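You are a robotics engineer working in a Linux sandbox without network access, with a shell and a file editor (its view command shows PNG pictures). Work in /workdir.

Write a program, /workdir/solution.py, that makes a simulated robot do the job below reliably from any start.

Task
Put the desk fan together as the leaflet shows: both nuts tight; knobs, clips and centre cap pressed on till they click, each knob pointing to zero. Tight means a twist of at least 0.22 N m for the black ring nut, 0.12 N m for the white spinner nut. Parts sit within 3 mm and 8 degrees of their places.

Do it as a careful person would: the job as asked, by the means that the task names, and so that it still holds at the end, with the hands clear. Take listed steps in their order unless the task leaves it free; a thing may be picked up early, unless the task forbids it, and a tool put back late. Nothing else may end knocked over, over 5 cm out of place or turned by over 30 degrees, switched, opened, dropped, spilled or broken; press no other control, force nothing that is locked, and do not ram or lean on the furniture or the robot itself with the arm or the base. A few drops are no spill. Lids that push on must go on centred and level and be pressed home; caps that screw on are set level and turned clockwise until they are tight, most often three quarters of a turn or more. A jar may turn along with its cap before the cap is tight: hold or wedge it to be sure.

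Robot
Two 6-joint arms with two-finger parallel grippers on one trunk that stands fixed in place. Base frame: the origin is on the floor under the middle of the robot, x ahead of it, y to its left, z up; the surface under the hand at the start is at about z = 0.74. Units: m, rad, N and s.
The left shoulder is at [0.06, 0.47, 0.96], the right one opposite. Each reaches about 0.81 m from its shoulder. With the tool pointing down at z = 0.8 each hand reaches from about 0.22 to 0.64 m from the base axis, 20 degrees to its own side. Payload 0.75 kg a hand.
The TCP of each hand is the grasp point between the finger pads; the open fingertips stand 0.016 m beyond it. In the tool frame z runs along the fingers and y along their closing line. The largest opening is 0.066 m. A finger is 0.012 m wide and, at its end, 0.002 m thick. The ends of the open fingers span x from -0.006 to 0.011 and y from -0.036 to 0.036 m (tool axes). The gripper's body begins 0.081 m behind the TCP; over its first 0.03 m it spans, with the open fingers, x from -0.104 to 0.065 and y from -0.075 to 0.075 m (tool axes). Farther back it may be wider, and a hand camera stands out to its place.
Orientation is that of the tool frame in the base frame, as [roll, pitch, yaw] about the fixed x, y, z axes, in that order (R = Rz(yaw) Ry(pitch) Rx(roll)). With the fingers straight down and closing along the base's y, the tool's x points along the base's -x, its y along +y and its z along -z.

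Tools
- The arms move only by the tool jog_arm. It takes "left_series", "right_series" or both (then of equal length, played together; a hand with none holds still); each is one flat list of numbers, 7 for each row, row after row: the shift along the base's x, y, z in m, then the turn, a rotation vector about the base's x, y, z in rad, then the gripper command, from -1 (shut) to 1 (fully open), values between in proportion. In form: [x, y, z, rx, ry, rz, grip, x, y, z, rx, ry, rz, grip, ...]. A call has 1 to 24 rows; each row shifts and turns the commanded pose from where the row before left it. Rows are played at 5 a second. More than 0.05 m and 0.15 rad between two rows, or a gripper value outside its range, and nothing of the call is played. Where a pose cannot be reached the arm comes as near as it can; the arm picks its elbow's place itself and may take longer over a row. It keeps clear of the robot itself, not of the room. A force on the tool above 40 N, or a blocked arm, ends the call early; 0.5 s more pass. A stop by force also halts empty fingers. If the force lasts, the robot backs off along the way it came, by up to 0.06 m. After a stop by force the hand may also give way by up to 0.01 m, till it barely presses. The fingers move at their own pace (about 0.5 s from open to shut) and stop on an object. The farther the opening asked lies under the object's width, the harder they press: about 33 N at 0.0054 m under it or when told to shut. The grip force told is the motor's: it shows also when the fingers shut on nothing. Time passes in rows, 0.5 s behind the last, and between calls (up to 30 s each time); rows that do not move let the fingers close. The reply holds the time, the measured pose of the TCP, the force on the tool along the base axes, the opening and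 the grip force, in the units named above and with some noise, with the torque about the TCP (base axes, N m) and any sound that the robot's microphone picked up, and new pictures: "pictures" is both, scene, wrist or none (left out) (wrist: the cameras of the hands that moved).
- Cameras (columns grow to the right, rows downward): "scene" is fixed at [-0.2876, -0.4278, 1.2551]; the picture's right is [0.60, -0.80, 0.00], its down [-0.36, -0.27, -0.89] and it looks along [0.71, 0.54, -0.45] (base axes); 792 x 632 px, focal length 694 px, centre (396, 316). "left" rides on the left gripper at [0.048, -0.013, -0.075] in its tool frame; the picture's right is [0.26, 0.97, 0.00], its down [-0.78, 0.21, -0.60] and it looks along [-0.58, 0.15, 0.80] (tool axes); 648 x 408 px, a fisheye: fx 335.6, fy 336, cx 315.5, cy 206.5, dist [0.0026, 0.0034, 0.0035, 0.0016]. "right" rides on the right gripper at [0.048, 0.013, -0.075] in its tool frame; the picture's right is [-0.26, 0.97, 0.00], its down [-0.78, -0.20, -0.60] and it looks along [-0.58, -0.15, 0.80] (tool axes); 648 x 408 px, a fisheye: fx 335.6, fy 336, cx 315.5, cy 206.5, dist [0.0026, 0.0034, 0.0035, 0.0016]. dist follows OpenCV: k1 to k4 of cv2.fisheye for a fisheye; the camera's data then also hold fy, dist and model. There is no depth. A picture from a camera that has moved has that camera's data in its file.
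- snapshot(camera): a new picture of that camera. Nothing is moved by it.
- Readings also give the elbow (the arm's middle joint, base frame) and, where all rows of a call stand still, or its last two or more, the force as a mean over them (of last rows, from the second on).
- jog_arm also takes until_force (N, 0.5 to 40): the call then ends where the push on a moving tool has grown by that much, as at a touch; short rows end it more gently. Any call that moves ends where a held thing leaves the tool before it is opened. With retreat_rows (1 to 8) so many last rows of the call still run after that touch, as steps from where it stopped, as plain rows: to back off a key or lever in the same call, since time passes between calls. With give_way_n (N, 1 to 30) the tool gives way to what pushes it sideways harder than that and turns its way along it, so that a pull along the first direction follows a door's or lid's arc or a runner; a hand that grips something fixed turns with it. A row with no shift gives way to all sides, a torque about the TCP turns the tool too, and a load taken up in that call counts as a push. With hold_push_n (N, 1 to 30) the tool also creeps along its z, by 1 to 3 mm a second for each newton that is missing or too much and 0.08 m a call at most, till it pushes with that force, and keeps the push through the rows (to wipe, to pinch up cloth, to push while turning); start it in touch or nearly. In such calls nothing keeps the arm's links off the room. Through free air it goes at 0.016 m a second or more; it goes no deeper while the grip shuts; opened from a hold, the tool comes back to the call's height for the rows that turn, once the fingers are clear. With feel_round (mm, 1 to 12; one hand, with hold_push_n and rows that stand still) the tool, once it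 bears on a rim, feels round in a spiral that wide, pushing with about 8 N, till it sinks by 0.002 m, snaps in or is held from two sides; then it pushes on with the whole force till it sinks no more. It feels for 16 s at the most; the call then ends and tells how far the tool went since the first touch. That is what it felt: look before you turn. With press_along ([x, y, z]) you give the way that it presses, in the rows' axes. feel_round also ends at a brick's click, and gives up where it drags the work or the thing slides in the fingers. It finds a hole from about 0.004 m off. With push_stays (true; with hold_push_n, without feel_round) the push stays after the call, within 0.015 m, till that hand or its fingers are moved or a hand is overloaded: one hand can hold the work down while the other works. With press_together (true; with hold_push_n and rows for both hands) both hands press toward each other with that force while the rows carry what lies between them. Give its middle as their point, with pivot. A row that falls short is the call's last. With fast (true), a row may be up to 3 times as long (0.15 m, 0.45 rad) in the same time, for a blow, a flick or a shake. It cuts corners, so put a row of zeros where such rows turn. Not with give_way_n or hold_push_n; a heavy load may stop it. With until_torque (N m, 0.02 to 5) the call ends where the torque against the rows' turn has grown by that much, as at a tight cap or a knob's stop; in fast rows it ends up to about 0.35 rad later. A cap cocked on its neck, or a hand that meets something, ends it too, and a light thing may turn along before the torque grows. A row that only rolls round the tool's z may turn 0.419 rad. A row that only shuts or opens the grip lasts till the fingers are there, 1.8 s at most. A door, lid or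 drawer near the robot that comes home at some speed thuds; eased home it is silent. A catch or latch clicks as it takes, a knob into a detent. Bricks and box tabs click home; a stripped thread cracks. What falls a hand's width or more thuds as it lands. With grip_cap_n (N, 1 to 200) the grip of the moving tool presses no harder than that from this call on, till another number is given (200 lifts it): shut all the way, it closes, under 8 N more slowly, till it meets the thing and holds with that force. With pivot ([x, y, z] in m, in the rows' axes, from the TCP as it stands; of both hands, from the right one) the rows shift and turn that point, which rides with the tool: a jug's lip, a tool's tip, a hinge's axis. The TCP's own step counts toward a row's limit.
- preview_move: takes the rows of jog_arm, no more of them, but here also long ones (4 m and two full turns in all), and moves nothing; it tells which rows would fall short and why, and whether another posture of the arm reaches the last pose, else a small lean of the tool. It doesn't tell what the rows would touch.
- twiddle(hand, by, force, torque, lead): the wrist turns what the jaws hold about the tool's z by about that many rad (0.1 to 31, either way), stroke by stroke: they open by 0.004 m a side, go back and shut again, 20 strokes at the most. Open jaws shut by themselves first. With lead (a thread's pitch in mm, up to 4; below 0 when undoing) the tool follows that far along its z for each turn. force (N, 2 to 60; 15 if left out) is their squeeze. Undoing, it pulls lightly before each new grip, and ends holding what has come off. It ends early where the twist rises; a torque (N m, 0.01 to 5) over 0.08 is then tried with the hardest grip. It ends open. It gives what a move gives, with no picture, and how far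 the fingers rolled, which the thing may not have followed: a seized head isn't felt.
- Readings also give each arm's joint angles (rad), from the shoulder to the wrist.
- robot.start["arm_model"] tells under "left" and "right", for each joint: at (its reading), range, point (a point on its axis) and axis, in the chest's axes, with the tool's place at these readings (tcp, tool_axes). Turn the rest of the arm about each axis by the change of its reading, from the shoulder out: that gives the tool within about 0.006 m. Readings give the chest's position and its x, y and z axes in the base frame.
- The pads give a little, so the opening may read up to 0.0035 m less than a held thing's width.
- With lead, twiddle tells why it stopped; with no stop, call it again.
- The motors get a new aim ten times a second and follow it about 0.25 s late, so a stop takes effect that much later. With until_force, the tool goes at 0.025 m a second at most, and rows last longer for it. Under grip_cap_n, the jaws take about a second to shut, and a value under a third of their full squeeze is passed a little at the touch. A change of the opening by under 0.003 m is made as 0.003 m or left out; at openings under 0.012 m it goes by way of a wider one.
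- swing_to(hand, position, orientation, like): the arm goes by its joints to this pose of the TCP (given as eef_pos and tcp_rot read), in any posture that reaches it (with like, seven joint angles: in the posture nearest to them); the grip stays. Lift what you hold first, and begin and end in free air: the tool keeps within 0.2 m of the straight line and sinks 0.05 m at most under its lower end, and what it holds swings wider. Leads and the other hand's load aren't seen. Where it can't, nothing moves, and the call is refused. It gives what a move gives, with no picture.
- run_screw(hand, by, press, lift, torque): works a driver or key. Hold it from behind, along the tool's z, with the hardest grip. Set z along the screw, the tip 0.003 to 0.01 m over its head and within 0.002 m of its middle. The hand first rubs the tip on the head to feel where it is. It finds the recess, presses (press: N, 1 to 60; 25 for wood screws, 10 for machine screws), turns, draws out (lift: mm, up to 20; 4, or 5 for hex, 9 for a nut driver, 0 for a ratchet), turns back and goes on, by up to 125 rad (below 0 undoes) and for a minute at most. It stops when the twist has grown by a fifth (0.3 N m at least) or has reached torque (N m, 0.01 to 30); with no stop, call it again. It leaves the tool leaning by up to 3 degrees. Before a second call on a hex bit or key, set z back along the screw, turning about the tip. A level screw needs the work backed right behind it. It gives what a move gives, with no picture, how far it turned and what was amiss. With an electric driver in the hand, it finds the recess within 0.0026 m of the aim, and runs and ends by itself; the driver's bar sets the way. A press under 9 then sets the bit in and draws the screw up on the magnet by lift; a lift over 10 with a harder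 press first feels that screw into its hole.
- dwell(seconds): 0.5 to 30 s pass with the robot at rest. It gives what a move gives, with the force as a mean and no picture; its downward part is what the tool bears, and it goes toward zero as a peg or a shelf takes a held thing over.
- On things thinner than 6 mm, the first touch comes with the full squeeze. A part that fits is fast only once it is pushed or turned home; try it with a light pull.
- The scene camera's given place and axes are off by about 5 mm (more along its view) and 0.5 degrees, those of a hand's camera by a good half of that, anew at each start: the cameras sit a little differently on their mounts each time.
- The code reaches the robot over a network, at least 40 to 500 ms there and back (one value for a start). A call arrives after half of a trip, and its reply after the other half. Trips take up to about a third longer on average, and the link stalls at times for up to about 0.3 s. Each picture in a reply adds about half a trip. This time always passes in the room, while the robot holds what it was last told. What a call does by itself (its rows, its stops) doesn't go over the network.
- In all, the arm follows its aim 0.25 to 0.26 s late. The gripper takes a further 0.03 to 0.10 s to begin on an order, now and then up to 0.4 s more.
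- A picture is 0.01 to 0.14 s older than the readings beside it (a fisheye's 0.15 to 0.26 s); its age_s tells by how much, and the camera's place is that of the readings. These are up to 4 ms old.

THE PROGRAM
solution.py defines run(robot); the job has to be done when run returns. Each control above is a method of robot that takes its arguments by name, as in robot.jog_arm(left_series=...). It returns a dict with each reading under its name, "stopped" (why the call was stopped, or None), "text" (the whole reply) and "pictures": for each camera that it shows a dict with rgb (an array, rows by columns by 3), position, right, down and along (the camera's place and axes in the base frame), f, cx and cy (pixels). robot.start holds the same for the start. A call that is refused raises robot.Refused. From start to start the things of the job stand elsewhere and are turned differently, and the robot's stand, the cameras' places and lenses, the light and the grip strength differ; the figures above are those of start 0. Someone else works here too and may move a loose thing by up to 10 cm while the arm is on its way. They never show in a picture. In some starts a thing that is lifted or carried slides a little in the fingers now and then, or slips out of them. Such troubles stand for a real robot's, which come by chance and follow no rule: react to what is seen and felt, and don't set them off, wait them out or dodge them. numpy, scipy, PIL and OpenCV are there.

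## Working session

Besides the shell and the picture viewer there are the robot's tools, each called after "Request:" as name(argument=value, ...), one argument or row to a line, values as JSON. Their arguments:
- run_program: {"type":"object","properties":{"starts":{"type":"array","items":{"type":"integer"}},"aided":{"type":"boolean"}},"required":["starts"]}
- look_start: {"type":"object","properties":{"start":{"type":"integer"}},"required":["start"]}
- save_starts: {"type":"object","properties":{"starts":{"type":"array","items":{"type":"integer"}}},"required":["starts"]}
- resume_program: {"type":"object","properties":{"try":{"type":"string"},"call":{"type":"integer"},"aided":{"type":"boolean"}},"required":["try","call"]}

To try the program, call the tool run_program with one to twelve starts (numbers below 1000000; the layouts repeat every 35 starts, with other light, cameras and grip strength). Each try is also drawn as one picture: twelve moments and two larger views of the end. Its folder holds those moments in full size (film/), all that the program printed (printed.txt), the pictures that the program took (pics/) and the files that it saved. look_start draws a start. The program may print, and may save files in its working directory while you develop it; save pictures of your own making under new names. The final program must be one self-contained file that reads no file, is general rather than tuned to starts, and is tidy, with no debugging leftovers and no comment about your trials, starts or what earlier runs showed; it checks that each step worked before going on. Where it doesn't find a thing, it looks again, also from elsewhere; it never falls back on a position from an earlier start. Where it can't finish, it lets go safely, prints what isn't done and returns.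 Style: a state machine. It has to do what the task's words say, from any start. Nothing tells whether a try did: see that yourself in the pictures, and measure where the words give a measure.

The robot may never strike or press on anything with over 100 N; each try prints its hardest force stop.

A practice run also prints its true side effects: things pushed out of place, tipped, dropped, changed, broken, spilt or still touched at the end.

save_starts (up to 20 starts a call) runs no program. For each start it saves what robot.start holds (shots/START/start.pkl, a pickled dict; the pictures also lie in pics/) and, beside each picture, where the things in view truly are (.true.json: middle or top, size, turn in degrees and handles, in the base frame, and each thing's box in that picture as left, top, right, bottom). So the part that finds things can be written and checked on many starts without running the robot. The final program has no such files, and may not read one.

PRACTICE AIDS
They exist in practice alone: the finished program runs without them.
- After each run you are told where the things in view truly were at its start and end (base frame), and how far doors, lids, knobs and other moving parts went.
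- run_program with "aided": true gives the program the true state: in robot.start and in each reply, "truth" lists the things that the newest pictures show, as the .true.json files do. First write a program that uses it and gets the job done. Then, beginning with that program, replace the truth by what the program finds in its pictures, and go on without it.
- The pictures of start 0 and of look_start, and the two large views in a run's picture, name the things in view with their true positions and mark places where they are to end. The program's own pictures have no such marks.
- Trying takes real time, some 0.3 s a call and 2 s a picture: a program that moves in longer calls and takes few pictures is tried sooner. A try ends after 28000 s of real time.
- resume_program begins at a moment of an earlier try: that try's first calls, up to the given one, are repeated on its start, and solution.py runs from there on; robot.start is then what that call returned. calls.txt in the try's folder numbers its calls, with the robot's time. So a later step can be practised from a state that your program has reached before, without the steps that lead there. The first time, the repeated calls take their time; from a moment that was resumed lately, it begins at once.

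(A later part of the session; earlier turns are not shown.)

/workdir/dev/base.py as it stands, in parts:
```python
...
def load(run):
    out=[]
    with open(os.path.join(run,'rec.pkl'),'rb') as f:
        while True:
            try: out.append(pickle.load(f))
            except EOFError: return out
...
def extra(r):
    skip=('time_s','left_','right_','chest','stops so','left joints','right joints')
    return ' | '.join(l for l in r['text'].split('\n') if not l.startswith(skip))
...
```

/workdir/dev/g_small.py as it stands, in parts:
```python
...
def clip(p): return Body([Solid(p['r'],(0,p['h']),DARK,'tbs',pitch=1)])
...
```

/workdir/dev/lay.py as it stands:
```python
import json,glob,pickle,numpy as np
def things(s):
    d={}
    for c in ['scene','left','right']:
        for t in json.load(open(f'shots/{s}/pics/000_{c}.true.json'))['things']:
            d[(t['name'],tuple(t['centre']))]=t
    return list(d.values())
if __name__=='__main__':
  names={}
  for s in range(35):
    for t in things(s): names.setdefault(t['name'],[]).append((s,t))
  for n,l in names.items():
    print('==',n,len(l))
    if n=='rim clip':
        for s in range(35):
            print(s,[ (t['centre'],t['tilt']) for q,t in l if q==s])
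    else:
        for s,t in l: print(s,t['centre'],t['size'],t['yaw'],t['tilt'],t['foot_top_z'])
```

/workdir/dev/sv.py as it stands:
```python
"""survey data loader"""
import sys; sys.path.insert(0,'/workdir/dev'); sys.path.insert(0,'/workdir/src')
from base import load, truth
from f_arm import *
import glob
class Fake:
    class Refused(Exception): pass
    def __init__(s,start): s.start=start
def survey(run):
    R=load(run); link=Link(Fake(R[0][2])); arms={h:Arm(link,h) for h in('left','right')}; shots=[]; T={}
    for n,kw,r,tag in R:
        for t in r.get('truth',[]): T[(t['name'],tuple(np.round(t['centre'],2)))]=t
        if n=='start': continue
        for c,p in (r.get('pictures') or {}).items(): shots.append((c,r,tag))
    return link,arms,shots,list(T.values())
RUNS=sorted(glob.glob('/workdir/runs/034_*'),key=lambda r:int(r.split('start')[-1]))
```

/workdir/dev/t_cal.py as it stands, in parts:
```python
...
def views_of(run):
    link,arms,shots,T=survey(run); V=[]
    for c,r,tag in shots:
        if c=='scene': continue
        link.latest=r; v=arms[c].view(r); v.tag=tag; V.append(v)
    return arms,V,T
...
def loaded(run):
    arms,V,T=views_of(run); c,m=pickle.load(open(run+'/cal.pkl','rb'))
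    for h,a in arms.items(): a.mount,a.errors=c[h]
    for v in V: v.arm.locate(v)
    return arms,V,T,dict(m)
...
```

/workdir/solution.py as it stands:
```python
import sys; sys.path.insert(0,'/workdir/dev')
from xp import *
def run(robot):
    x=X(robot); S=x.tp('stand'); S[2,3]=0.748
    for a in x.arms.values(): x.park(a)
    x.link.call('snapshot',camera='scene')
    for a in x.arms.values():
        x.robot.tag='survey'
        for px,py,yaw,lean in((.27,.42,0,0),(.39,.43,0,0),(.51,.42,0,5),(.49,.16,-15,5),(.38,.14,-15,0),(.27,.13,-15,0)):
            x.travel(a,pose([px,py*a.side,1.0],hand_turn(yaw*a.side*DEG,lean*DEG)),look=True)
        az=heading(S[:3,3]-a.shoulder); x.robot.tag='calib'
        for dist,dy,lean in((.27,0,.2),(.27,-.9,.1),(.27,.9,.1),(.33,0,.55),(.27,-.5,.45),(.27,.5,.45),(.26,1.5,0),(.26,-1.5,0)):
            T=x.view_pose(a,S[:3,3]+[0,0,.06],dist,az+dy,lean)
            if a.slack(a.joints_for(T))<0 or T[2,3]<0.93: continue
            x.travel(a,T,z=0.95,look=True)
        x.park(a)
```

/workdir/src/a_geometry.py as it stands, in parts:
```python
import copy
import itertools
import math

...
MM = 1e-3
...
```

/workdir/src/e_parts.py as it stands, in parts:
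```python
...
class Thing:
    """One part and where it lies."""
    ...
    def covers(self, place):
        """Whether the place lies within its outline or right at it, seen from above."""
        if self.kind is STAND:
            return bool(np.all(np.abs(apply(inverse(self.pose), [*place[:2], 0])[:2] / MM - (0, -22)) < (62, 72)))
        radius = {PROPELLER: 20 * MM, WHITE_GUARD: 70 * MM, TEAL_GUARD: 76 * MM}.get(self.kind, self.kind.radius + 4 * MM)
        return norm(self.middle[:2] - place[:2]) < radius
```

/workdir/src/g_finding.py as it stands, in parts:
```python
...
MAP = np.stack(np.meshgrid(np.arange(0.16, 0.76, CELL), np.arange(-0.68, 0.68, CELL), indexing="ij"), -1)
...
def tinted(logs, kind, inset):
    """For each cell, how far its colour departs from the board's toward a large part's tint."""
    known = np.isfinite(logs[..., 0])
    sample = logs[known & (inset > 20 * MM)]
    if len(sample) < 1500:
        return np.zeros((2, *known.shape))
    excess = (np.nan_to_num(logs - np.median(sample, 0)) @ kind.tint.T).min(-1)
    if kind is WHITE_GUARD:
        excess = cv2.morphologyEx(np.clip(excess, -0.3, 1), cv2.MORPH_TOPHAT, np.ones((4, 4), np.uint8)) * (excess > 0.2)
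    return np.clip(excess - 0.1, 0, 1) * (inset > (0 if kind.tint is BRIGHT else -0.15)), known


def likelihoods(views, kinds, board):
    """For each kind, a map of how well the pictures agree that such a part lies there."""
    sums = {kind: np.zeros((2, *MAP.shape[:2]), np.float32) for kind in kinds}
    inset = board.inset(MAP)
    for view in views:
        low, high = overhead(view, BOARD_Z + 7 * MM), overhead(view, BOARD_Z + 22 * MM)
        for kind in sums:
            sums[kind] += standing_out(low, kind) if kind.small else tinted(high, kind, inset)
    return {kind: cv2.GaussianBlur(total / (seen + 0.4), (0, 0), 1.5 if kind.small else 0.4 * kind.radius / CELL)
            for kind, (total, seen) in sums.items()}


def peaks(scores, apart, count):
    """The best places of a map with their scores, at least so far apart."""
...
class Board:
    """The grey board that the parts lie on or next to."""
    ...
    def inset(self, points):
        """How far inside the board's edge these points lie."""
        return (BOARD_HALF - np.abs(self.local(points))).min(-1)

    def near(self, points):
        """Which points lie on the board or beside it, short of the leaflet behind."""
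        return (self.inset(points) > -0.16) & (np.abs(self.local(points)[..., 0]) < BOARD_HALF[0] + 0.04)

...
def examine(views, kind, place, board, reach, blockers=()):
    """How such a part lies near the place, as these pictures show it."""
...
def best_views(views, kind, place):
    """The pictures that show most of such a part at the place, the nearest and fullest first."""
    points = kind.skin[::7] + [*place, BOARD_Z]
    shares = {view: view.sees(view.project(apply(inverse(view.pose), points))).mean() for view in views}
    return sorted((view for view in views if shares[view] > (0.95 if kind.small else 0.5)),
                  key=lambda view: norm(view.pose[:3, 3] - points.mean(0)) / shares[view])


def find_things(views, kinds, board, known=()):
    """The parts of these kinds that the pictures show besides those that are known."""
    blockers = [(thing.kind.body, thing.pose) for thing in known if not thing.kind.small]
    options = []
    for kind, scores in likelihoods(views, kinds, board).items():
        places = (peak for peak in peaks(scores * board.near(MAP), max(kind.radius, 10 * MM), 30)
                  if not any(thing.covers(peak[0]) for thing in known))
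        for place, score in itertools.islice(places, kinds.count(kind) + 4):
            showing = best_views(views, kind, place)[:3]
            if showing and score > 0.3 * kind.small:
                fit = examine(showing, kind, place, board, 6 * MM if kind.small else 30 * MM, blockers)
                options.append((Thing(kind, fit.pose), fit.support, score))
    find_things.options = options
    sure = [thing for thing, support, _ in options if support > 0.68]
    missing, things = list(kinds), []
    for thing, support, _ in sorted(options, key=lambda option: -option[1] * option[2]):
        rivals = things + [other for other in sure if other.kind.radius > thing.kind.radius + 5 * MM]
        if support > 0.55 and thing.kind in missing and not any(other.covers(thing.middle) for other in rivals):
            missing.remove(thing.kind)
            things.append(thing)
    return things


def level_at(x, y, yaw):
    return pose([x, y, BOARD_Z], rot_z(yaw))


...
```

View /workdir/view/a.jpg

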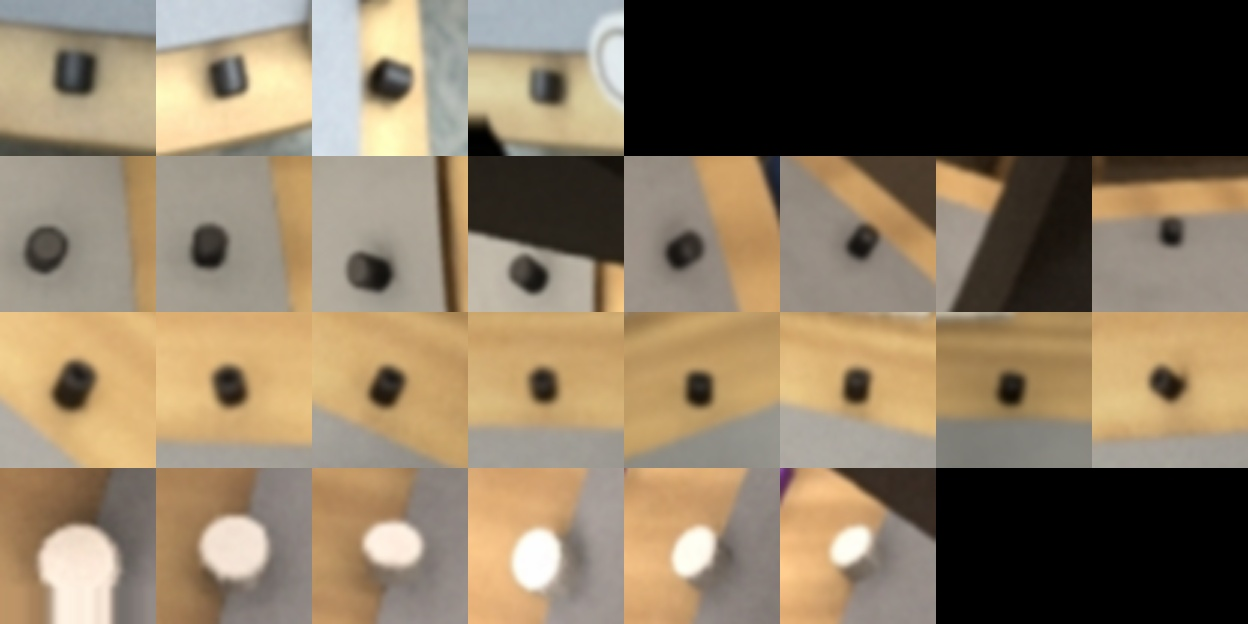

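```bash
cd /workdir; python3 - <<'E'
s=open('src/g_finding.py').read()
a=s.index('def find_things('); b=s.index('def level_at(')
s=s[:a]+'''def find_things(views, kinds, board, known=()):
    """The parts of these kinds that the pictures show besides those that are known.  Larger ones
    are sought first, since a piece of one may look like a smaller one."""
    things, maps = [], likelihoods(views, kinds, board)
    find_things.options = []
    for kind in sorted(maps, key=lambda kind: -kind.radius):
        others = [*known, *things]
        blockers = [(thing.kind.body, thing.pose) for thing in others if not thing.kind.small]
        options = []
        for place, score in peaks(maps[kind] * board.near(MAP), 2 * kind.radius, 20):
            if score < 0.3 * kind.small or sum(support > 0.75 for support, _ in options) >= kinds.count(kind):
                break
            showing = best_views(views, kind, place)[:3]
            if showing and not any(thing.covers(place) for thing in others):
                fit = examine(showing, kind, place, board, 7 * MM if kind.small else 30 * MM, blockers)
                options.append((fit.support * (0.5 + 0.6 * score if kind.small else 1), Thing(kind, fit.pose)))
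                find_things.options.append((options[-1][1], fit.support, score))
        options.sort(key=lambda option: -option[0])
        things += [thing for support, thing in options[:kinds.count(kind)] if support > 0.55]
    return things


'''+s[b:]
open('src/g_finding.py','w').write(s)
s=open('src/a_geometry.py').read()
s=s.replace("import itertools\n","")
open('src/a_geometry.py','w').write(s)
E
cd dev; (python3 t_find.py 0 > /tmp/o0 2>&1 &  python3 t_find.py 1 > /tmp/o1 2>&1; wait); cat /tmp/o0 /tmp/o1 | cut -c1-170 | head -60
```

```text
_start0 found 14 t 35
_start4 found 14 t 42
start12 found 14 t 16
start18 found 14 t 19
start25 found 14 t 36
    TAKEN centre cap [ 272.7 -136.3  750.8] score 0.86 sup 0.86 err [-5.3 -8.3 -3.2  0. ] tilt 16 22
    MISSING stand [0.561, 0.038, 0.82] 0
start32 found 14 t 28
    TAKEN spinner nut [491.5 446.  747.3] score 0.87 sup 0.72 err [ 5.5  1.  -7.7  0. ] tilt 0 0
_start2 found 14 t 34
    TAKEN propeller [619.3 241.3 752.4] score 0.31 sup 0.9 err [-3.7 -1.9 -4.6  1.2] tilt 11 11
_start7 found 14 t 23
start14 found 13 t 52
    MISSING propeller [0.336, 0.131, 0.758] 0
start22 found 14 t 32
    TAKEN ring nut [606.2 441.7 748.9] score 0.92 sup 0.93 err [13.2 -2.3 -3.1  0. ] tilt 20 21
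start30 found 14 t 20
    TAKEN clip [657.8 -85.8 746.3] score 0.83 sup 0.86 err [4.8 4.2 0.3 0. ] tilt 90 180
start33 found 14 t 27
    TAKEN spinner nut [443.2 159.2 755.2] score 0.68 sup 0.81 err [  9.2 -17.8   0.2   0. ] tilt 0 0
```

```bash
cd /workdir/dev; python3 - <<'E'
from t_cal import *
arms,V,T,marks=loaded('/workdir/runs/034_start14'); board=Board(V)
L=likelihoods(V,[PROPELLER],board)[PROPELLER]
for p,s in list(peaks(L*board.near(MAP),.126,4)):
    vs=best_views(V,PROPELLER,p)[:3]; print(p*1e3,round(s,2),len(vs),[round(examine([v],PROPELLER,p,board,.03).support,2) for v in vs])
E
```

```text
[248. 176.] 0.18 3 [0.24, 0.4, 0.25]
[538. 468.] 0.11 3 [0.26, 0.3, 0.36]
[248. 380.] 0.1 3 [0.28, 0.33, 0.31]
[676. 470.] 0.08 3 [0.28, 0.33, 0.39]
```

```bash
cd /workdir; python3 - <<'E'
s=open('src/g_finding.py').read()
s=s.replace("peaks(maps[kind] * board.near(MAP), 2 * kind.radius, 20)","peaks(maps[kind] * board.near(MAP), min(2 * kind.radius, 50 * MM), 20)")
s=s.replace("tinted(high, kind, inset)\n","tinted(high, kind, inset) * near\n").replace("    inset = board.inset(MAP)\n    for view in views:","    inset, near = board.inset(MAP), board.near(MAP)\n    for view in views:")
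s=s.replace("    return np.clip(excess - 0.1, 0, 1) * (inset > (0 if kind.tint is BRIGHT else -0.15)), known","    return np.array([np.clip(excess - 0.1, 0, 1) * ((inset > 0) | (kind.tint is not BRIGHT)), known])")
open('src/g_finding.py','w').write(s)
E
ls runs | tr '\n' ' '; ls runs/032*; cd dev; python3 t_find.py 0 14 2; cd ..; python3 - <<'E'
import sys; sys.path.insert(0,'dev')
from lay import things
for s in (0,7,24,33):
    print(s,[(t['name'],t['centre'],t['size'],t['yaw'],t['tilt']) for t in things(s) if 'leaf' in t['name'] or 'fan' in t['name'] and 'stand' not in t['name'] or 'mat' in t['name'] or 'board' in t['name']])
E
```

```text
002_start1 004_start13 005_start16 005_start2 006_start15 006_start16 007_start14 007_start24 007_start28 007_start7 008_start14 008_start7 009_start18 009_start24 010_start18 010_start24 011_start24 012_start24 013_start24 014_start24 015_start24 016_start24 017_start24 018_start24 019_start24 020_start24 021_start24 022_start24 023_start24 024_start24 025_start24 026_start24 026_start3 027_start24 028_start24 029_start24 030_start24 031_start24 032_start24 033_start24 034_start0 034_start12 034_start14 034_start18 034_start2 034_start22 034_start25 034_start30 034_start32 034_start33 034_start4 034_start7 calls.txt
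film
film.png
pics
printed.txt
rec.pkl
solution.py
start14 found 14 t 24
_start2 found 14 t 25
    TAKEN propeller [619.3 241.3 752.4] score 0.31 sup 0.9 err [-3.7 -1.8 -4.6  1.2] tilt 11 11
0 [('grey work board', [0.452, 0.05, 0.744], [0.78, 0.35, 0.008], -90.0, 0)]
7 [('grey work board', [0.447, -0.043, 0.744], [0.78, 0.35, 0.008], -90.0, 0)]
24 [('grey work board', [0.444, 0.057, 0.744], [0.78, 0.35, 0.008], -90.0, 0)]
33 [('grey work board', [0.507, 0.182, 0.744], [0.78, 0.35, 0.008], -90.0, 0)]
```

```bash
cd /workdir; for r in 016 019 022 025 028 030 031 032; do echo "## $r"; sed -n '3,$p' runs/${r}_start24/solution.py | cut -c1-260; done | head -150
```

```text
## 016
def run(robot):
    x=X(robot); x.load('k1'); a=x.arms['right']; S,held=x.keep; held0=held
    def both(S,held,t=''):
        v=a.look(); k=x.fit(v,'timer knob',a.tool@held,(.0015,.0015,.0015,.05,.05,.05),blockers=[(BODIES['stand'],inverse(v.pose)@S)])
        f=x.fit(v,'stand',S,(.002,.002,.002,.01,.01,.02),blockers=[(BODIES['timer knob'],k.where)])
        print('  ',t,'dS',difference(f.world,S)*U,round(f.support,2),'knob-seat',difference(k.world,f.world@placed(KNOB_X,KNOB_Y,22))*U,round(k.support,2),[(t['centre'],t['tilt']) for t in x.T['timer knob']])
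        return f.world,inverse(a.tool)@k.world
    for off,push,al in(((0,0),6,0),((1.5,0),6,1),((0,1.5),6,0),((-1.5,1),6,1),((1,-2),4,0),((2,2),4,1)):
        top=S@placed(KNOB_X,KNOB_Y,29.7); a.poise(held,top,4*MM,tolerance=0.002); S,held=both(S,held,'poised'); top=S@placed(KNOB_X,KNOB_Y,29.7)
        a.poise(held,pose([off[0]*MM,off[1]*MM,0])@top,2*MM,tolerance=0.0006)
        J=a.rates(a.joints,held)[:3]; d=unit(J@(J[2]*-1/JOINT_STIFFNESS)); t0=x.link.latest['time_s']
        kw={'press_along':[float(u) for u in d]} if al else {}
        r=a.play([a.aim],rest=1,hold_push_n=push,feel_round=3,**kw); print(off,push,al,'dt',round(r['time_s']-t0,1),difference(a.tool@held,top)*U,r['right_mean force'],extra(r)[:130])
        both(S,held,'in')
        if (a.tool@held)[2,3]<top[2,3]-0.0015:
            a.grip(0.036); a.aim=a.joints+np.mean(friction_lag(a.joints),0); seat=S@placed(KNOB_X,KNOB_Y,23); x.settle(a,seat@inverse(held0),n=3); held=inverse(a.tool)@seat
            S,held=both(S,held,'open'); a.grip(0,rest=3)
        a.move(pose([0,0,0.012])@a.tool,rest=1,pace=0.005)
## 019
def run(robot):
    x=X(robot); x.load('r2'); a=x.arms['left']; S,held,seat=x.keep; k='ring nut'
    def roll(by,step=0.4,**kw):
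        n=math.ceil(abs(by)/step); z=linkage(a.shoulder,a.aim)[0][:3,2]; g=float(2*a.opening/FULL_GAP-1)
        r=x.link.call('jog_arm',left_series=[0,0,0,*map(float,z*by/n),g]*n+[0,0,0,0,0,0,g],**kw)
        a.aim=a.joints if r['stopped'] else a.aim+np.eye(6)[5]*by
        return r
    C=S[:3,3]+[0,0,0.099+0.018]
    for i in range(8):
        a.grip(0.052,rest=1); a.relax(); roll(-2.7-a.joints[5]); 
        T=pose(C,turn_between(a.tool[:3,2],-UP)@a.tool[:3,:3]); x.settle(a,T,tolerance=.001,height=.0015)
        a.grip(0,rest=2); q=a.joints[5]; t0=x.link.latest['time_s']
        r=roll(5.3,until_torque=0.1); x.say(a,f'stroke {a.joints[5]-q:.2f}'); x.tt(a,k,'stand'); C[2]=x.T[k][0]['centre'][2]-0.005+0.0185
        if r['stopped']: break
    x.save('r3')
    for i in range(14):
        r=roll(0.03); r=a.play([a.aim],rest=3); print(i,'twist',a.joints[5].round(3),'e',((a.aim-a.joints)[5]*1e3).round(),r['left_torque'],extra(r)); x.tt(a,k,'stand')
## 022
def run(robot):
    x=X(robot); x.load('n1'); a=x.arms['left']; S,held,_=x.keep; k='spinner nut'
    st=Body(moved(BODIES['white guard'],placed(0,0,87.8)@round_about(2)).solids)+moved(Body(BODIES['propeller'].solids[:1]+[Solid(62,(4,16),shows='')]),placed(0,0,114))+Body(BODIES['stand'].solids[5:6])
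    T=a.tool.copy(); T[:3,3]=[.42,.33,.748+.0135+.0126]; x.travel(a,pose([0,0,.02])@T,z=.81); a.move(T,rest=1,free=False,pace=.005); x.tt(a,k); a.grip(.04); x.tt(a,k); a.move(pose([0,0,.04])@T)
    W=pose([*x.tp(k)[:2,3],.748]); az=heading(W[:3,3]-a.shoulder)
    held=x.pick(a,k,W,top_grip(0.004,az)@pose([.0025,0,0]),0.04,sd=(.004,.004,.001,.003,.003,.001)); x.tt(a,k)
    S,held,seat=x.thread(a,k,held,S,st,0.144,heading(S[:3,3]-a.shoulder)-az-yaw_of(S),name='n2',depth=.006); x.keep=(S,held,seat); x.save('n3')
    z=(inverse(S)@a.tool@held)[2,3]
    S=x.screw(a,k,S,st,z,0.004,0.024,8,0.2,n=9); x.tt(a,k,'propeller')
    a.move(pose([0,0,.05])@a.tool,rest=2,look=True); x.keep=(S,None,None); x.save('n4')
## 025
def run(robot):
    x=X(robot); x.load('n4'); x.arms['left'].opening=FULL_GAP; x.park(x.arms['left']); a=x.arms['right']; a.grip(FULL_GAP,grip_cap_n=200); x.link.call('snapshot',camera='scene')
    S=x.tp('white guard'); S[2,3]=0.748+.0878; k='teal guard'; W=x.tp(k); W[2,3]=0.748; C=[]
    st=BODIES['white guard']+moved(Body([Solid(62,(4,16),shows='')]),placed(0,0,26))
    for ang in (45+np.arange(4)*90)*DEG:
        for lean in(0,10,20):
            G=top_grip(0.0355,ang,lean*DEG)
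            for j in range(4):
                seat=placed(0,0,36.5)@round_about(90*j)
                C.append((min(.15,*(a.slack(a.joints_for(P@G)) for P in(W,pose([0,0,.06])@W,S@seat,pose([0,0,.04])@S@seat)))-lean*.002,lean,ang/DEG,j,G,seat))
    C.sort(key=lambda c:-c[0]); print([c[:4] for c in C[:3]]); _,_,_,_,G,seat=C[0]
    T=lambda h:pose([0,0,h])@S@seat; sd=(.001,.001,.001,.02,.02,.02)
    for h in(0.04,0.015,0.015):
        v=a.view(x.travel(a,T(h)@G,z=0.95,look=True)); f=x.fit(v,st,S,(.003,.003,.002,.01,.01,.03),reach=15); print('rehearse',difference(f.world,S)*U,f.support,f.count,np.sqrt(np.diag(f.covariance))*U); S=f.world
    held=x.pick(a,k,W,G,0.036); x.tt(a,k)
    v=a.view(x.travel(a,T(0.035)@inverse(held),z=0.97,look=True)); _,held=x.both(a,k,held,S,st,seat,'high',v=v,sd=sd)
    x.settle(a,T(0.016),held,height=.002,tolerance=.001,lever=.08,quiet=False); _,held=x.both(a,k,held,S,st,seat,'low',sd=sd)
    x.settle(a,T(0.015),held,height=.0015,tolerance=.0004,lever=.08,quiet=False)
    x.keep=(S,held,seat); x.save('t1')
    a.move(T(0.007)@inverse(held),free=False,rest=2,pace=0.002); x.say(a,'down'); print(difference(a.tool@held,T(0))*U); _,held=x.both(a,k,held,S,st,seat,'in',sd=sd)
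    a.move(T(-0.001)@inverse(held),free=False,rest=2,pace=0.002); x.say(a,'down'); print(difference(a.tool@held,T(0))*U); _,held=x.both(a,k,held,S,st,seat,'down',sd=sd)
    a.relax(); a.grip(0.036,look=True); x.say(a,'open',k); a.move(pose([0,0,0.03])@a.tool,rest=2,look=True); x.say(a,'up',k,'white guard'); x.keep=(S,held,seat); x.save('t2')
## 028
def run(robot):
    x=X(robot); x.load('t1'); a=x.arms['right']; S,held,seat=x.keep; k='teal guard'
    st=BODIES['white guard']+moved(Body([Solid(62,(4,16),shows='')]),placed(0,0,26))
    T=lambda h:pose([0,0,h])@S@seat; sd=(.001,.001,.001,.02,.02,.02)
    held=held@round_about(3.1); _,held=x.both(a,k,held,S,st,seat,'low',sd=sd)
    x.settle(a,T(0.015),held,height=.002,tolerance=.0008,lever=.12,quiet=False); _,held=x.both(a,k,held,S,st,seat,'low',sd=sd)
    a.move(T(0.008)@inverse(held),free=False,rest=2,pace=0.002); x.say(a,'down'); e=difference(a.tool@held,T(0))*U; print(e); _,held=x.both(a,k,held,S,st,seat,'in',sd=sd)
    if e[2]>10.5:
        a.feel(held); x.say(a,'feel'); print(difference(a.tool@held,T(0))*U);  _,held=x.both(a,k,held,S,st,seat,'in',sd=sd)
    a.move(T(-0.001)@inverse(held),free=False,rest=2,pace=0.002); x.say(a,'down'); print(difference(a.tool@held,T(0))*U); _,held=x.both(a,k,held,S,st,seat,'down',sd=sd)
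    a.relax(); a.grip(0.036,look=True); x.say(a,'open',k); a.move(pose([0,0,0.03])@a.tool,rest=2,look=True); x.say(a,'up',k,'white guard'); x.keep=(S,held,seat); x.save('t2')
## 030
def run(robot):
    x=X(robot); x.load('t2'); a=x.arms['right']; S,held,seat=x.keep; k='clip'
    st=Body([s for s in BODIES['white guard'].solids if s.outline[0]<.003])+moved(BODIES['teal guard'],placed(0,0,36.5))
    x.park(a); x.link.call('snapshot',camera='scene'); clips=[x.tp(k,i) for i in range(len(x.T[k]))]; print([c[:3,3] for c in clips])
    W=min(clips,key=lambda c:c[1,3]); W[2,3]=0.748
    pins=[round_about(t)@placed(TAB_RADIUS,0,49) for t in TAB_ANGLES]; pin=max(pins,key=lambda p:((S@p)[:2,3]@[1,-1]))
    yaw=heading((S@pin)[:3,3]-S[:3,3])+math.pi; W[:3,:3]=np.eye(3)
    for lean in(0,5,10,15,20):
        G=top_grip(0.006,yaw,lean*DEG); P=pose((S@pin)[:3,3]+[0,0,.02])
        if a.slack(a.joints_for(P@G))>0.1: break
    print('yaw',yaw/DEG,lean,a.joints_for(W@G),a.joints_for(P@G))
    W[:3,:3]=rot_z(-math.pi/2-yaw)
    held=x.pick(a,k,W,G,0.026,sd=(.004,.004,.001,.003,.003,.001))
    seat=inverse(S)@pose((S@pin)[:3,3]); T=lambda h:pose([0,0,h])@S@seat; sd=(.001,.001,.001,.02,.02,.001)
    v=a.view(x.travel(a,T(0.012)@inverse(held),z=0.96,look=True)); S,held=x.both(a,k,held,S,st,seat,'high',v=v,reach=10,sd=sd)
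    x.settle(a,T(0.003),held,height=.0015,tolerance=.0007,quiet=False); S,held=x.both(a,k,held,S,st,seat,'low',sd=sd)
    x.keep=(S,held,seat); x.save('c1')
    a.move(T(-0.005)@inverse(held),free=False,rest=1,pace=.003); e=difference(a.tool@held,T(0))*U; x.say(a,'plain'); print(e)
    if e[2]>-2:
        a.feel(held); x.say(a,'feel'); print(difference(a.tool@held,T(0))*U)
    S,held=x.both(a,k,held,S,st,seat,'in',sd=sd)
    for F in(3,7,11,15,19,23):
        r=a.bear(held,F,rest=1); x.link.call('snapshot',camera='right'); print(F,difference(a.tool@held,T(0))*U,r['right_contact_force'],extra(r),[(t['centre'],t['tilt']) for t in x.T[k]+x.T['teal guard'] if t['centre'][2]>.85])
        if 'snap' in r['text']: break
    a.relax(); a.grip(0.026,look=True); a.move(pose([0,0,0.03])@a.tool,rest=2,look=True); x.say(a,'up',k,'teal guard'); x.keep=(S,held,seat); x.save('c2')
## 031
def run(robot):
    x=X(robot); x.load('t2'); a=x.arms['right']; S,held,seat=x.keep; k='clip'
    st=Body([s for s in BODIES['white guard'].solids if s.outline[0]<.003])+moved(BODIES['teal guard'],placed(0,0,36.5))
    x.park(a); x.link.call('snapshot',camera='scene'); clips=[x.tp(k,i) for i in range(len(x.T[k]))]; print([c[:3,3] for c in clips])
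    W=min(clips,key=lambda c:c[1,3]); W[2,3]=0.748
    pins=[round_about(t)@placed(TAB_RADIUS,0,49) for t in TAB_ANGLES]; pin=max(pins,key=lambda p:((S@p)[:2,3]@[-1,-1]))
    yaw=heading((S@pin)[:3,3]-S[:3,3])+math.pi; W[:3,:3]=np.eye(3)
    for lean in(0,5,10,15,20):
        G=top_grip(0.006,yaw,lean*DEG); P=pose((S@pin)[:3,3]+[0,0,.02])
        if a.slack(a.joints_for(P@G))>0.1: break
    print('yaw',yaw/DEG,lean,a.joints_for(W@G),a.joints_for(P@G))
    W[:3,:3]=rot_z(0-yaw)
    held=x.pick(a,k,W,G,0.026,sd=(.004,.004,.001,.003,.003,.001))
    seat=inverse(S)@pose((S@pin)[:3,3]); T=lambda h:pose([0,0,h])@S@seat; sd=(.001,.001,.001,.02,.02,.001)
    v=a.view(x.travel(a,T(0.012)@inverse(held),z=0.96,look=True)); S,held=x.both(a,k,held,S,st,seat,'high',v=v,reach=10,sd=sd)
    x.settle(a,T(0.003),held,height=.0015,tolerance=.0007,quiet=False); S,held=x.both(a,k,held,S,st,seat,'low',sd=sd)
    x.keep=(S,held,seat); x.save('c1')
    a.move(T(-0.005)@inverse(held),free=False,rest=1,pace=.003); e=difference(a.tool@held,T(0))*U; x.say(a,'plain'); print(e)
    if e[2]>-2:
        a.feel(held); x.say(a,'feel'); print(difference(a.tool@held,T(0))*U)
    S,held=x.both(a,k,held,S,st,seat,'in',sd=sd)
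    for F in(3,7,11,15,19,23):
        r=a.bear(held,F,rest=1); x.link.call('snapshot',camera='right'); print(F,difference(a.tool@held,T(0))*U,r['right_contact_force'],extra(r),[(t['centre'],t['tilt']) for t in x.T[k]+x.T['teal guard'] if t['centre'][2]>.85])
        if 'snap' in r['text']: break
    a.relax(); a.grip(0.026,look=True); a.move(pose([0,0,0.03])@a.tool,rest=2,look=True); x.say(a,'up',k,'teal guard'); x.keep=(S,held,seat); x.save('c2')
## 032
def run(robot):
    x=X(robot); x.load('c2'); a=x.arms['right']; S,held,seat=x.keep; k='cap'
    st=Body([s for s in BODIES['white guard'].solids if s.outline[0]<.003])+moved(BODIES['teal guard'],placed(0,0,36.5))
    W=x.tp(k); W[2,3]=0.748; yaw=heading(S[:3,3]-a.shoulder); W[:3,:3]=np.eye(3)
    G=top_grip(0.005,yaw,10*DEG)
    held=x.pick(a,k,W,G,0.052,sd=(.004,.004,.001,.003,.003,.001))
    seat=inverse(S)@pose(S[:3,3]+[0,0,.080]); T=lambda h:pose([0,0,h])@S@seat; sd=(.001,.001,.001,.02,.02,.001)
    v=a.view(x.travel(a,T(0.012)@inverse(held),z=0.96,look=True)); S,held=x.both(a,k,held,S,st,seat,'high',v=v,reach=10,sd=sd)
    x.settle(a,T(0.003),held,height=.0015,tolerance=.0007,quiet=False); S,held=x.both(a,k,held,S,st,seat,'low',sd=sd)
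    x.keep=(S,held,seat); x.save('c3')
    a.move(T(-0.005)@inverse(held),free=False,rest=1,pace=.003); e=difference(a.tool@held,T(0))*U; x.say(a,'plain'); print(e)
    if e[2]>-2:
        a.feel(held); x.say(a,'feel'); print(difference(a.tool@held,T(0))*U)
    S,held=x.both(a,k,held,S,st,seat,'in',sd=sd)
```

```bash
cd /workdir; for r in 017 026 033; do echo "## $r"; sed -n '4,$p' runs/${r}_start24/solution.py | cut -c1-230 | head -24; done; echo; cut -c1-210 runs/017_start24/printed.txt | head -24; cd dev; python3 - <<'E'
from t_cal import *
# leaflet geometry from scene pictures: triangulate nothing, just list truth names
arms,V,T=views_of('/workdir/runs/034_start7'); print(sorted({t['name'] for t in T}))
print([(t['name'],t['centre'],t['size'],t['yaw']) for t in T if 'sheet' in t['name'] or 'card' in t['name']])
E
```

```text
## 017
    x=X(robot); x.load('k1',True); x.arms['right'].opening=FULL_GAP; x.park(x.arms['right']); a=x.arms['left']; x.link.call('snapshot',camera='scene')
    S=x.tp('stand'); S[2,3]=0.748; W=x.tp('white guard'); W[2,3]=0.748; C=[]
    for ang in np.arange(4)*90*DEG:
        for side in(1,-1):
            G=top_grip(0.0363-0.008,ang+side*90*DEG,0,*(along(ang)[:2]*0.0742))
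            for k in range(4):
                seat=placed(0,0,87.8)@round_about(90*k)
                C.append((min(a.slack(a.joints_for(P@G)) for P in(W,pose([0,0,.06])@W,S@seat,pose([0,0,.07])@S@seat)),side,ang/DEG,k,G,seat))
    C.sort(key=lambda c:-c[0]); print([c[:4] for c in C[:6]]); _,_,_,_,G,seat=C[0]
    held=x.pick(a,'white guard',W,G,0.02,h=0.04,hover=0.014); x.tt(a,'white guard')
    T=lambda h:pose([0,0,h])@S@seat
    v=a.view(x.travel(a,T(0.07)@inverse(held),z=0.97,look=True)); st=BODIES['stand']
    S,held=x.both(a,'white guard',held,S,st,seat,'high',v=v,reach=20,sd=(.001,.001,.001,.02,.02,.02))
    x.settle(a,T(0.062),held,height=.004,tolerance=.001); x.settle(a,T(0.024),held,height=.003,tolerance=.001,quiet=False)
    S,held=x.both(a,'white guard',held,S,st,seat,'mid',sd=(.001,.001,.001,.02,.02,.02))
    x.settle(a,T(0.008),held,height=.0015,tolerance=.0004,quiet=False)
    S,held=x.both(a,'white guard',held,S,st,seat,'low',sd=(.001,.001,.001,.02,.02,.02))
    x.settle(a,T(0.008),held,height=.0015,tolerance=.0004,quiet=False)
    x.keep=(S,held,seat); x.save('w1')
    a.move(T(0.0)@inverse(held),free=False,rest=2,pace=0.002); x.say(a,'down'); print(difference(a.tool@held,T(0))*U)
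    S,held=x.both(a,'white guard',held,S,st,seat,'down',sd=(.001,.001,.001,.02,.02,.02))
    a.grip(0.016,look=True); x.say(a,'open','white guard'); a.move(pose([0,0,0.03])@a.tool,rest=2,look=True); x.say(a,'up','white guard','stand'); x.save('w2')
## 026
    x=X(robot); a=x.arms['right']; x.park(x.arms['left'])
    x.travel(a,pose([0.36,-0.1,0.96],hand_turn(0.8,0.1)))
    q0=a.joints; P0=a.read_pose(); Z=[0,0,0,0,0,0,1]
    def series(name,f,n=8):
        Q=[];t=x.link.latest['time_s']
        for i in range(n): f(i); Q.append(np.r_[(a.joints-q0)*1e3,(a.read_pose()-P0)[:3,3]*1e3])
        Q=np.array(Q); print(name,round((x.link.latest['time_s']-t)/n,2),'sd',Q.std(0).round(1),'q4',Q[:,4].round(0))
    j=lambda rows,**k:(lambda i:x.link.call('jog_arm',right_series=rows,**k))
    series('1 row',j(Z)); series('6 rows',j(Z*6)); series('dwell',lambda i:x.link.call('dwell',seconds=1),5)
    series('left only',lambda i:x.link.call('jog_arm',left_series=Z*2),5)
    series('pivot',j(Z*2,pivot=[0,0,0.2])); series('fast',j(Z*2,fast=True)); series('until',j(Z*2,until_force=20))
    series('giveway',j(Z*2,give_way_n=30))
    series('tiny',lambda i:x.link.call('jog_arm',right_series=[0,0,1e-5,0,0,0,1]*2))
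    series('swing',lambda i:x.link.call('swing_to',hand='right',position=[float(v) for v in P0[:3,3]],orientation=[float(v) for v in Rotation.from_matrix(P0[:3,:3]).as_euler('xyz')]))
    series('1 row',j(Z))
## 033
    x=X(robot); a=x.arms['right']; x.park(x.arms['left'])
    x.travel(a,pose([0.36,-0.1,0.96],hand_turn(0.8,0.1))); rng=np.random.default_rng(0); a0=a.aim.copy(); out=[]
    W=np.array([0,0,0,1,1,1.]); B=np.array([1,1,1,0,0,0.])
    def series(name,M,prof,amp=6,n=12):
        E=[]
        for i in range(n):
            aim=a0+M*rng.uniform(-amp,amp,6)*1e-3
            a.play([aim-M*p*1e-3 for p in prof]+[aim],rest=1); E.append((a.joints-aim)*1e3)
        E=np.array(E); out.append((name,E)); print(name,'mean',E.mean(0).round(1),'sd',E.std(0).round(1))
    series('15',W,[15,15]); series('30',W,[30,30]); series('60',W,[60,60]); series('30 ramp',W,[30,30,20,10]); series('60 ramp',W,[60,60,30,15,7])
    series('dither',W,[30,-24,19,-15,12,-9,7,-5,3,-2]); series('dither2',W,[20,20,-16,-16,12,12,-9,-9,6,6,-3,-3])
    series('overshoot',W,[30,30,-10])
    series('big',B*[.4,1,1,0,0,0],[50,50],4); series('big ramp',B*[.4,1,1,0,0,0],[50,50,25,12,6],4)
    pickle.dump(out,open('out.pkl','wb'))

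[(np.float64(0.48798505288062244), -1, np.float64(0.0), 2), (np.float64(0.4818906139065041), 1, np.float64(0.0), 2), (np.float64(0.4818906139065041), 1, np.float64(0.0), 3), (np.float64(0.33835992219020694), -1
  refit white guard [ 1.52  0.27 -0.25  0.02  0.03 -0.39] 0.9 262
   settle 5 [-0.26  0.38 -2.85  0.19 -0.15  0.24]
   settle 7 [-0.55  0.32  0.73 -0.04  0.02  0.24]
[18] shut t=251.7 p=[482.61 235.26 791.9 ] F=[-6.9, 2.8, 2.5] M=[-0.12, -0.3, 0.0] gap=3.4 gf=31.1 
  inhand [-1.01  1.49  4.79 -3.71  0.54 -1.15] 0.81 222 held [  0.94 -72.14  48.38]
      ('white guard', [([0.554, 0.228, 0.798], 178.0, 4)])
   high dS [ 0.48  0.99 -0.22  0.15  0.12 -0.61] 0.49 284 part-seat [-4.06  0.76 69.53 -0.15 -0.28  0.66] 0.8 224 [([0.355, 0.019, 0.929], 91.0, 1)]
   settle 4 [-0.33 -0.66  2.14 -0.18  0.11 -0.08]
   mid dS [-0.01  0.21 -0.29  0.02  0.01 -0.21] 0.56 283 part-seat [ 0.4   0.48 22.03  0.29 -0.21  0.35] 0.82 215 [([0.36, 0.018, 0.882], 91.0, 0)]
   settle 7 [ 0.93 -0.29  0.72 -0.01 -0.22  0.12]
   low dS [ 0.67 -0.15 -0.47  0.06 -0.27  0.7 ] 0.56 262 part-seat [-1.17  0.4   7.76 -0.25  0.44 -0.8 ] 0.81 199 [([0.359, 0.018, 0.867], 91.0, 0)]
   settle 4 [-0.27 -0.11  0.26 -0.05  0.25  0.18]
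saved w1 at call 43
[44] down t=293.1 p=[362.45  92.97 879.79] F=[0.6, 0.0, 3.2] M=[0.13, 0.19, -0.05] gap=3.4 gf=30.9 
[ 0.38 -0.26  0.78 -0.02 -0.13  0.01]
   down dS [-0.14  0.03  0.16 -0.07  0.04 -0.17] 0.56 248 part-seat [ 0.46 -0.58  0.96 -0.37 -0.07  0.07] 0.78 162 [([0.36, 0.017, 0.861], 91.0, 1)]
[46] open t=295.3 p=[360.92  91.82 878.83] F=[-1.6, 2.2, 2.4] M=[-0.02, 0.07, 0.03] gap=16.3 gf=0.0 
      white guard [([0.36, 0.017, 0.86], 91.0, 0)]
[47] up t=297.2 p=[360.74  88.31 910.28] F=[2.1, -1.1, -4.7] M=[-0.23, -0.12, 0.02] gap=16.3 gf=0.1 
      white guard [([0.36, 0.017, 0.86], 91.0, 0)]
      stand [([0.338, 0.017, 0.82], -89.0, 0)]
saved w2 at call 47
['black ring nut', 'black speed knob', 'centre cap', 'desk fan stand', 'grey work board', 'hub spacer', 'leaflet', 'purple plug', 'red plug', 'red timer knob', 'rim clip', 'small orange propeller', 'small teal guard', 'small white guard', 'white plug', 'white spinner nut']
[]
```

```bash
cd /workdir; for r in 013 015; do echo "## $r"; sed -n '4,$p' runs/${r}_start24/solution.py | cut -c1-220 | head -30; done; cd dev; python3 - <<'E'
from sv import *
for run in RUNS[:12:2]:
    link,arms,shots,T=survey(run)
    b=[t for t in T if 'board' in t['name']][0]
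    print(b['centre'],b['yaw'],[(t['centre'],t['size'],t['yaw'],t['tilt'],t['foot_top_z']) for t in T if t['name']=='leaflet' and abs(t['centre'][1]-b['centre'][1])<.3])
E
```

```text
## 013
    x=X(robot); x.load('k1'); a=x.arms['right']; S,held=x.keep; seat=S@placed(KNOB_X,KNOB_Y,22)
    T=lambda h:pose([0,0,h])@seat@inverse(held)
    a.move(pose([.001,.001,0])@T(.0095),rest=1); print(difference(a.tool@held,seat)*U)
    r=a.play([a.aim],rest=3,hold_push_n=15,feel_round=4); x.say(a,'feel'); print(difference(a.tool@held,seat)*U)
    x.tt(a,'timer knob','stand')
    r=a.play([a.aim],rest=10,hold_push_n=26); x.say(a,'push'); print(difference(a.tool@held,seat)*U)
    x.tt(a,'timer knob','stand')
    a.grip(0.045,look=True); x.say(a,'open','timer knob','stand'); a.aim=a.joints; a.move(pose([0,0,0.03])@a.tool,rest=2,look=True); x.say(a,'up','timer knob','stand')
## 015
    x=X(robot); x.load('k1'); a=x.arms['right']; S,held=x.keep; seat=S@placed(KNOB_X,KNOB_Y,22)
    top=seat@placed(0,0,7.7)
    for off in((0,0),(.6,0),(-.6,0),(0,.6),(0,-.6),(1.1,0),(-1.1,0),(0,1.1),(0,-1.1)):
        n=x.robot.n; t=pose([off[0]*MM,off[1]*MM,0])@top; m=a.poise(held,t,3*MM); n=x.robot.n-n
        e0=difference(a.tool@held,top)*U; q=a.joints
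        a.follow([a.lowered(held,top[2,3]-3.5*MM)],free=False,rest=1,pace=0.002)
        e=difference(a.tool@held,top)*U; print(off,'calls',n,'miss',round(m*1e3,2),'above',e0[2].round(1),'->',e,(a.joints-q)*1e3)
        a.follow([q],rest=1,pace=0.003)
    x.tt(a,'timer knob')
[0.452, 0.05, 0.744] -90.0 [([0.792, -0.015, 0.873], [0.42, 0.193, 0.265], -97.0, 0, [0.74, 1.005])]
[0.452, 0.15, 0.744] -90.0 [([0.798, 0.156, 0.873], [0.42, 0.193, 0.265], -93.0, 0, [0.74, 1.005])]
[0.453, 0.07, 0.744] -88.0 [([0.78, 0.172, 0.873], [0.42, 0.193, 0.265], -94.0, 0, [0.74, 1.005])]
[0.447, -0.053, 0.744] -90.0 [([0.807, 0.019, 0.873], [0.42, 0.193, 0.265], -94.0, 0, [0.74, 1.005])]
[0.457, 0.047, 0.744] -90.0 [([0.773, -0.036, 0.873], [0.42, 0.193, 0.265], -88.0, 0, [0.74, 1.005])]
[0.456, 0.056, 0.744] -90.0 [([0.808, 0.016, 0.873], [0.42, 0.193, 0.265], -81.0, 0, [0.74, 1.005])]
```

```bash
cd /workdir; grep -h -o "heard[^|]*" runs/0[123]*/printed.txt | sed 's/\[(.*//' | sort | uniq -c | sort -rn | head; python3 - <<'E'
import sys; sys.path.insert(0,'/workdir/dev')
from base import *
import glob,collections,re
C=collections.Counter()
for run in sorted(glob.glob('runs/0[123]*_start24')):
    try: R=load(run)
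    except Exception as e: continue
    for n,kw,r,tag in R:
        if r.get('stopped'): C['STOP '+re.sub(r'[\d.]+','#',r['stopped'])[:150]]+=1
        if 'feel_round' in kw: C['FEEL '+re.sub(r'-?[\d.]+','#',extra(r))[:200]]+=1
for k,v in C.most_common(14): print(v,k)
E
grep -n "slide\|0.004\|pace" runs/011_start24/solution.py runs/010_start24/solution.py | cut -c1-240 | head
```

```text
      2 heard: snap 
      1 heard: snap
8 STOP stopped in row # (right hand): it sank and bears again, or is held from two sides; the commanded pose is now the measured one
8 FEEL the right tool went since the first touch: [#, #, #] | stopped in row # (right hand): it sank and bears again, or is held from two sides; the commanded pose is now the measured one
3 STOP stopped in row # (left hand): the torque grew by the amount asked; the commanded pose is now the measured one
2 FEEL the left tool went since the first touch: [#, #, #]
1 STOP stopped in row # (right hand): the held thing left the tool; the commanded pose is now the measured one
1 STOP stopped in row # (right hand): the force on the tool passed its limit at # N (the readings are from after the stop); the commanded pose is now the mea
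1 STOP stopped in row # (left hand): it sank and bears again, or is held from two sides; the commanded pose is now the measured one
1 FEEL the left tool went since the first touch: [#, #, #] | stopped in row # (left hand): it sank and bears again, or is held from two sides; the commanded pose is now the measured one
1 STOP the arm has no room for the strokes
1 STOP stopped in row # (left hand): the force on the tool passed its limit at # N (the readings are from after the stop); the commanded pose is now the meas
1 STOP stopped in row # (left hand): the held thing left the tool; the commanded pose is now the measured one
runs/011_start24/solution.py:26:        r=a.move(T(h*MM),rest=1,free=False,pace=0.005); x.say(a,f'h {h}'); print('    ',difference(a.tool@held,seat)*U)
```

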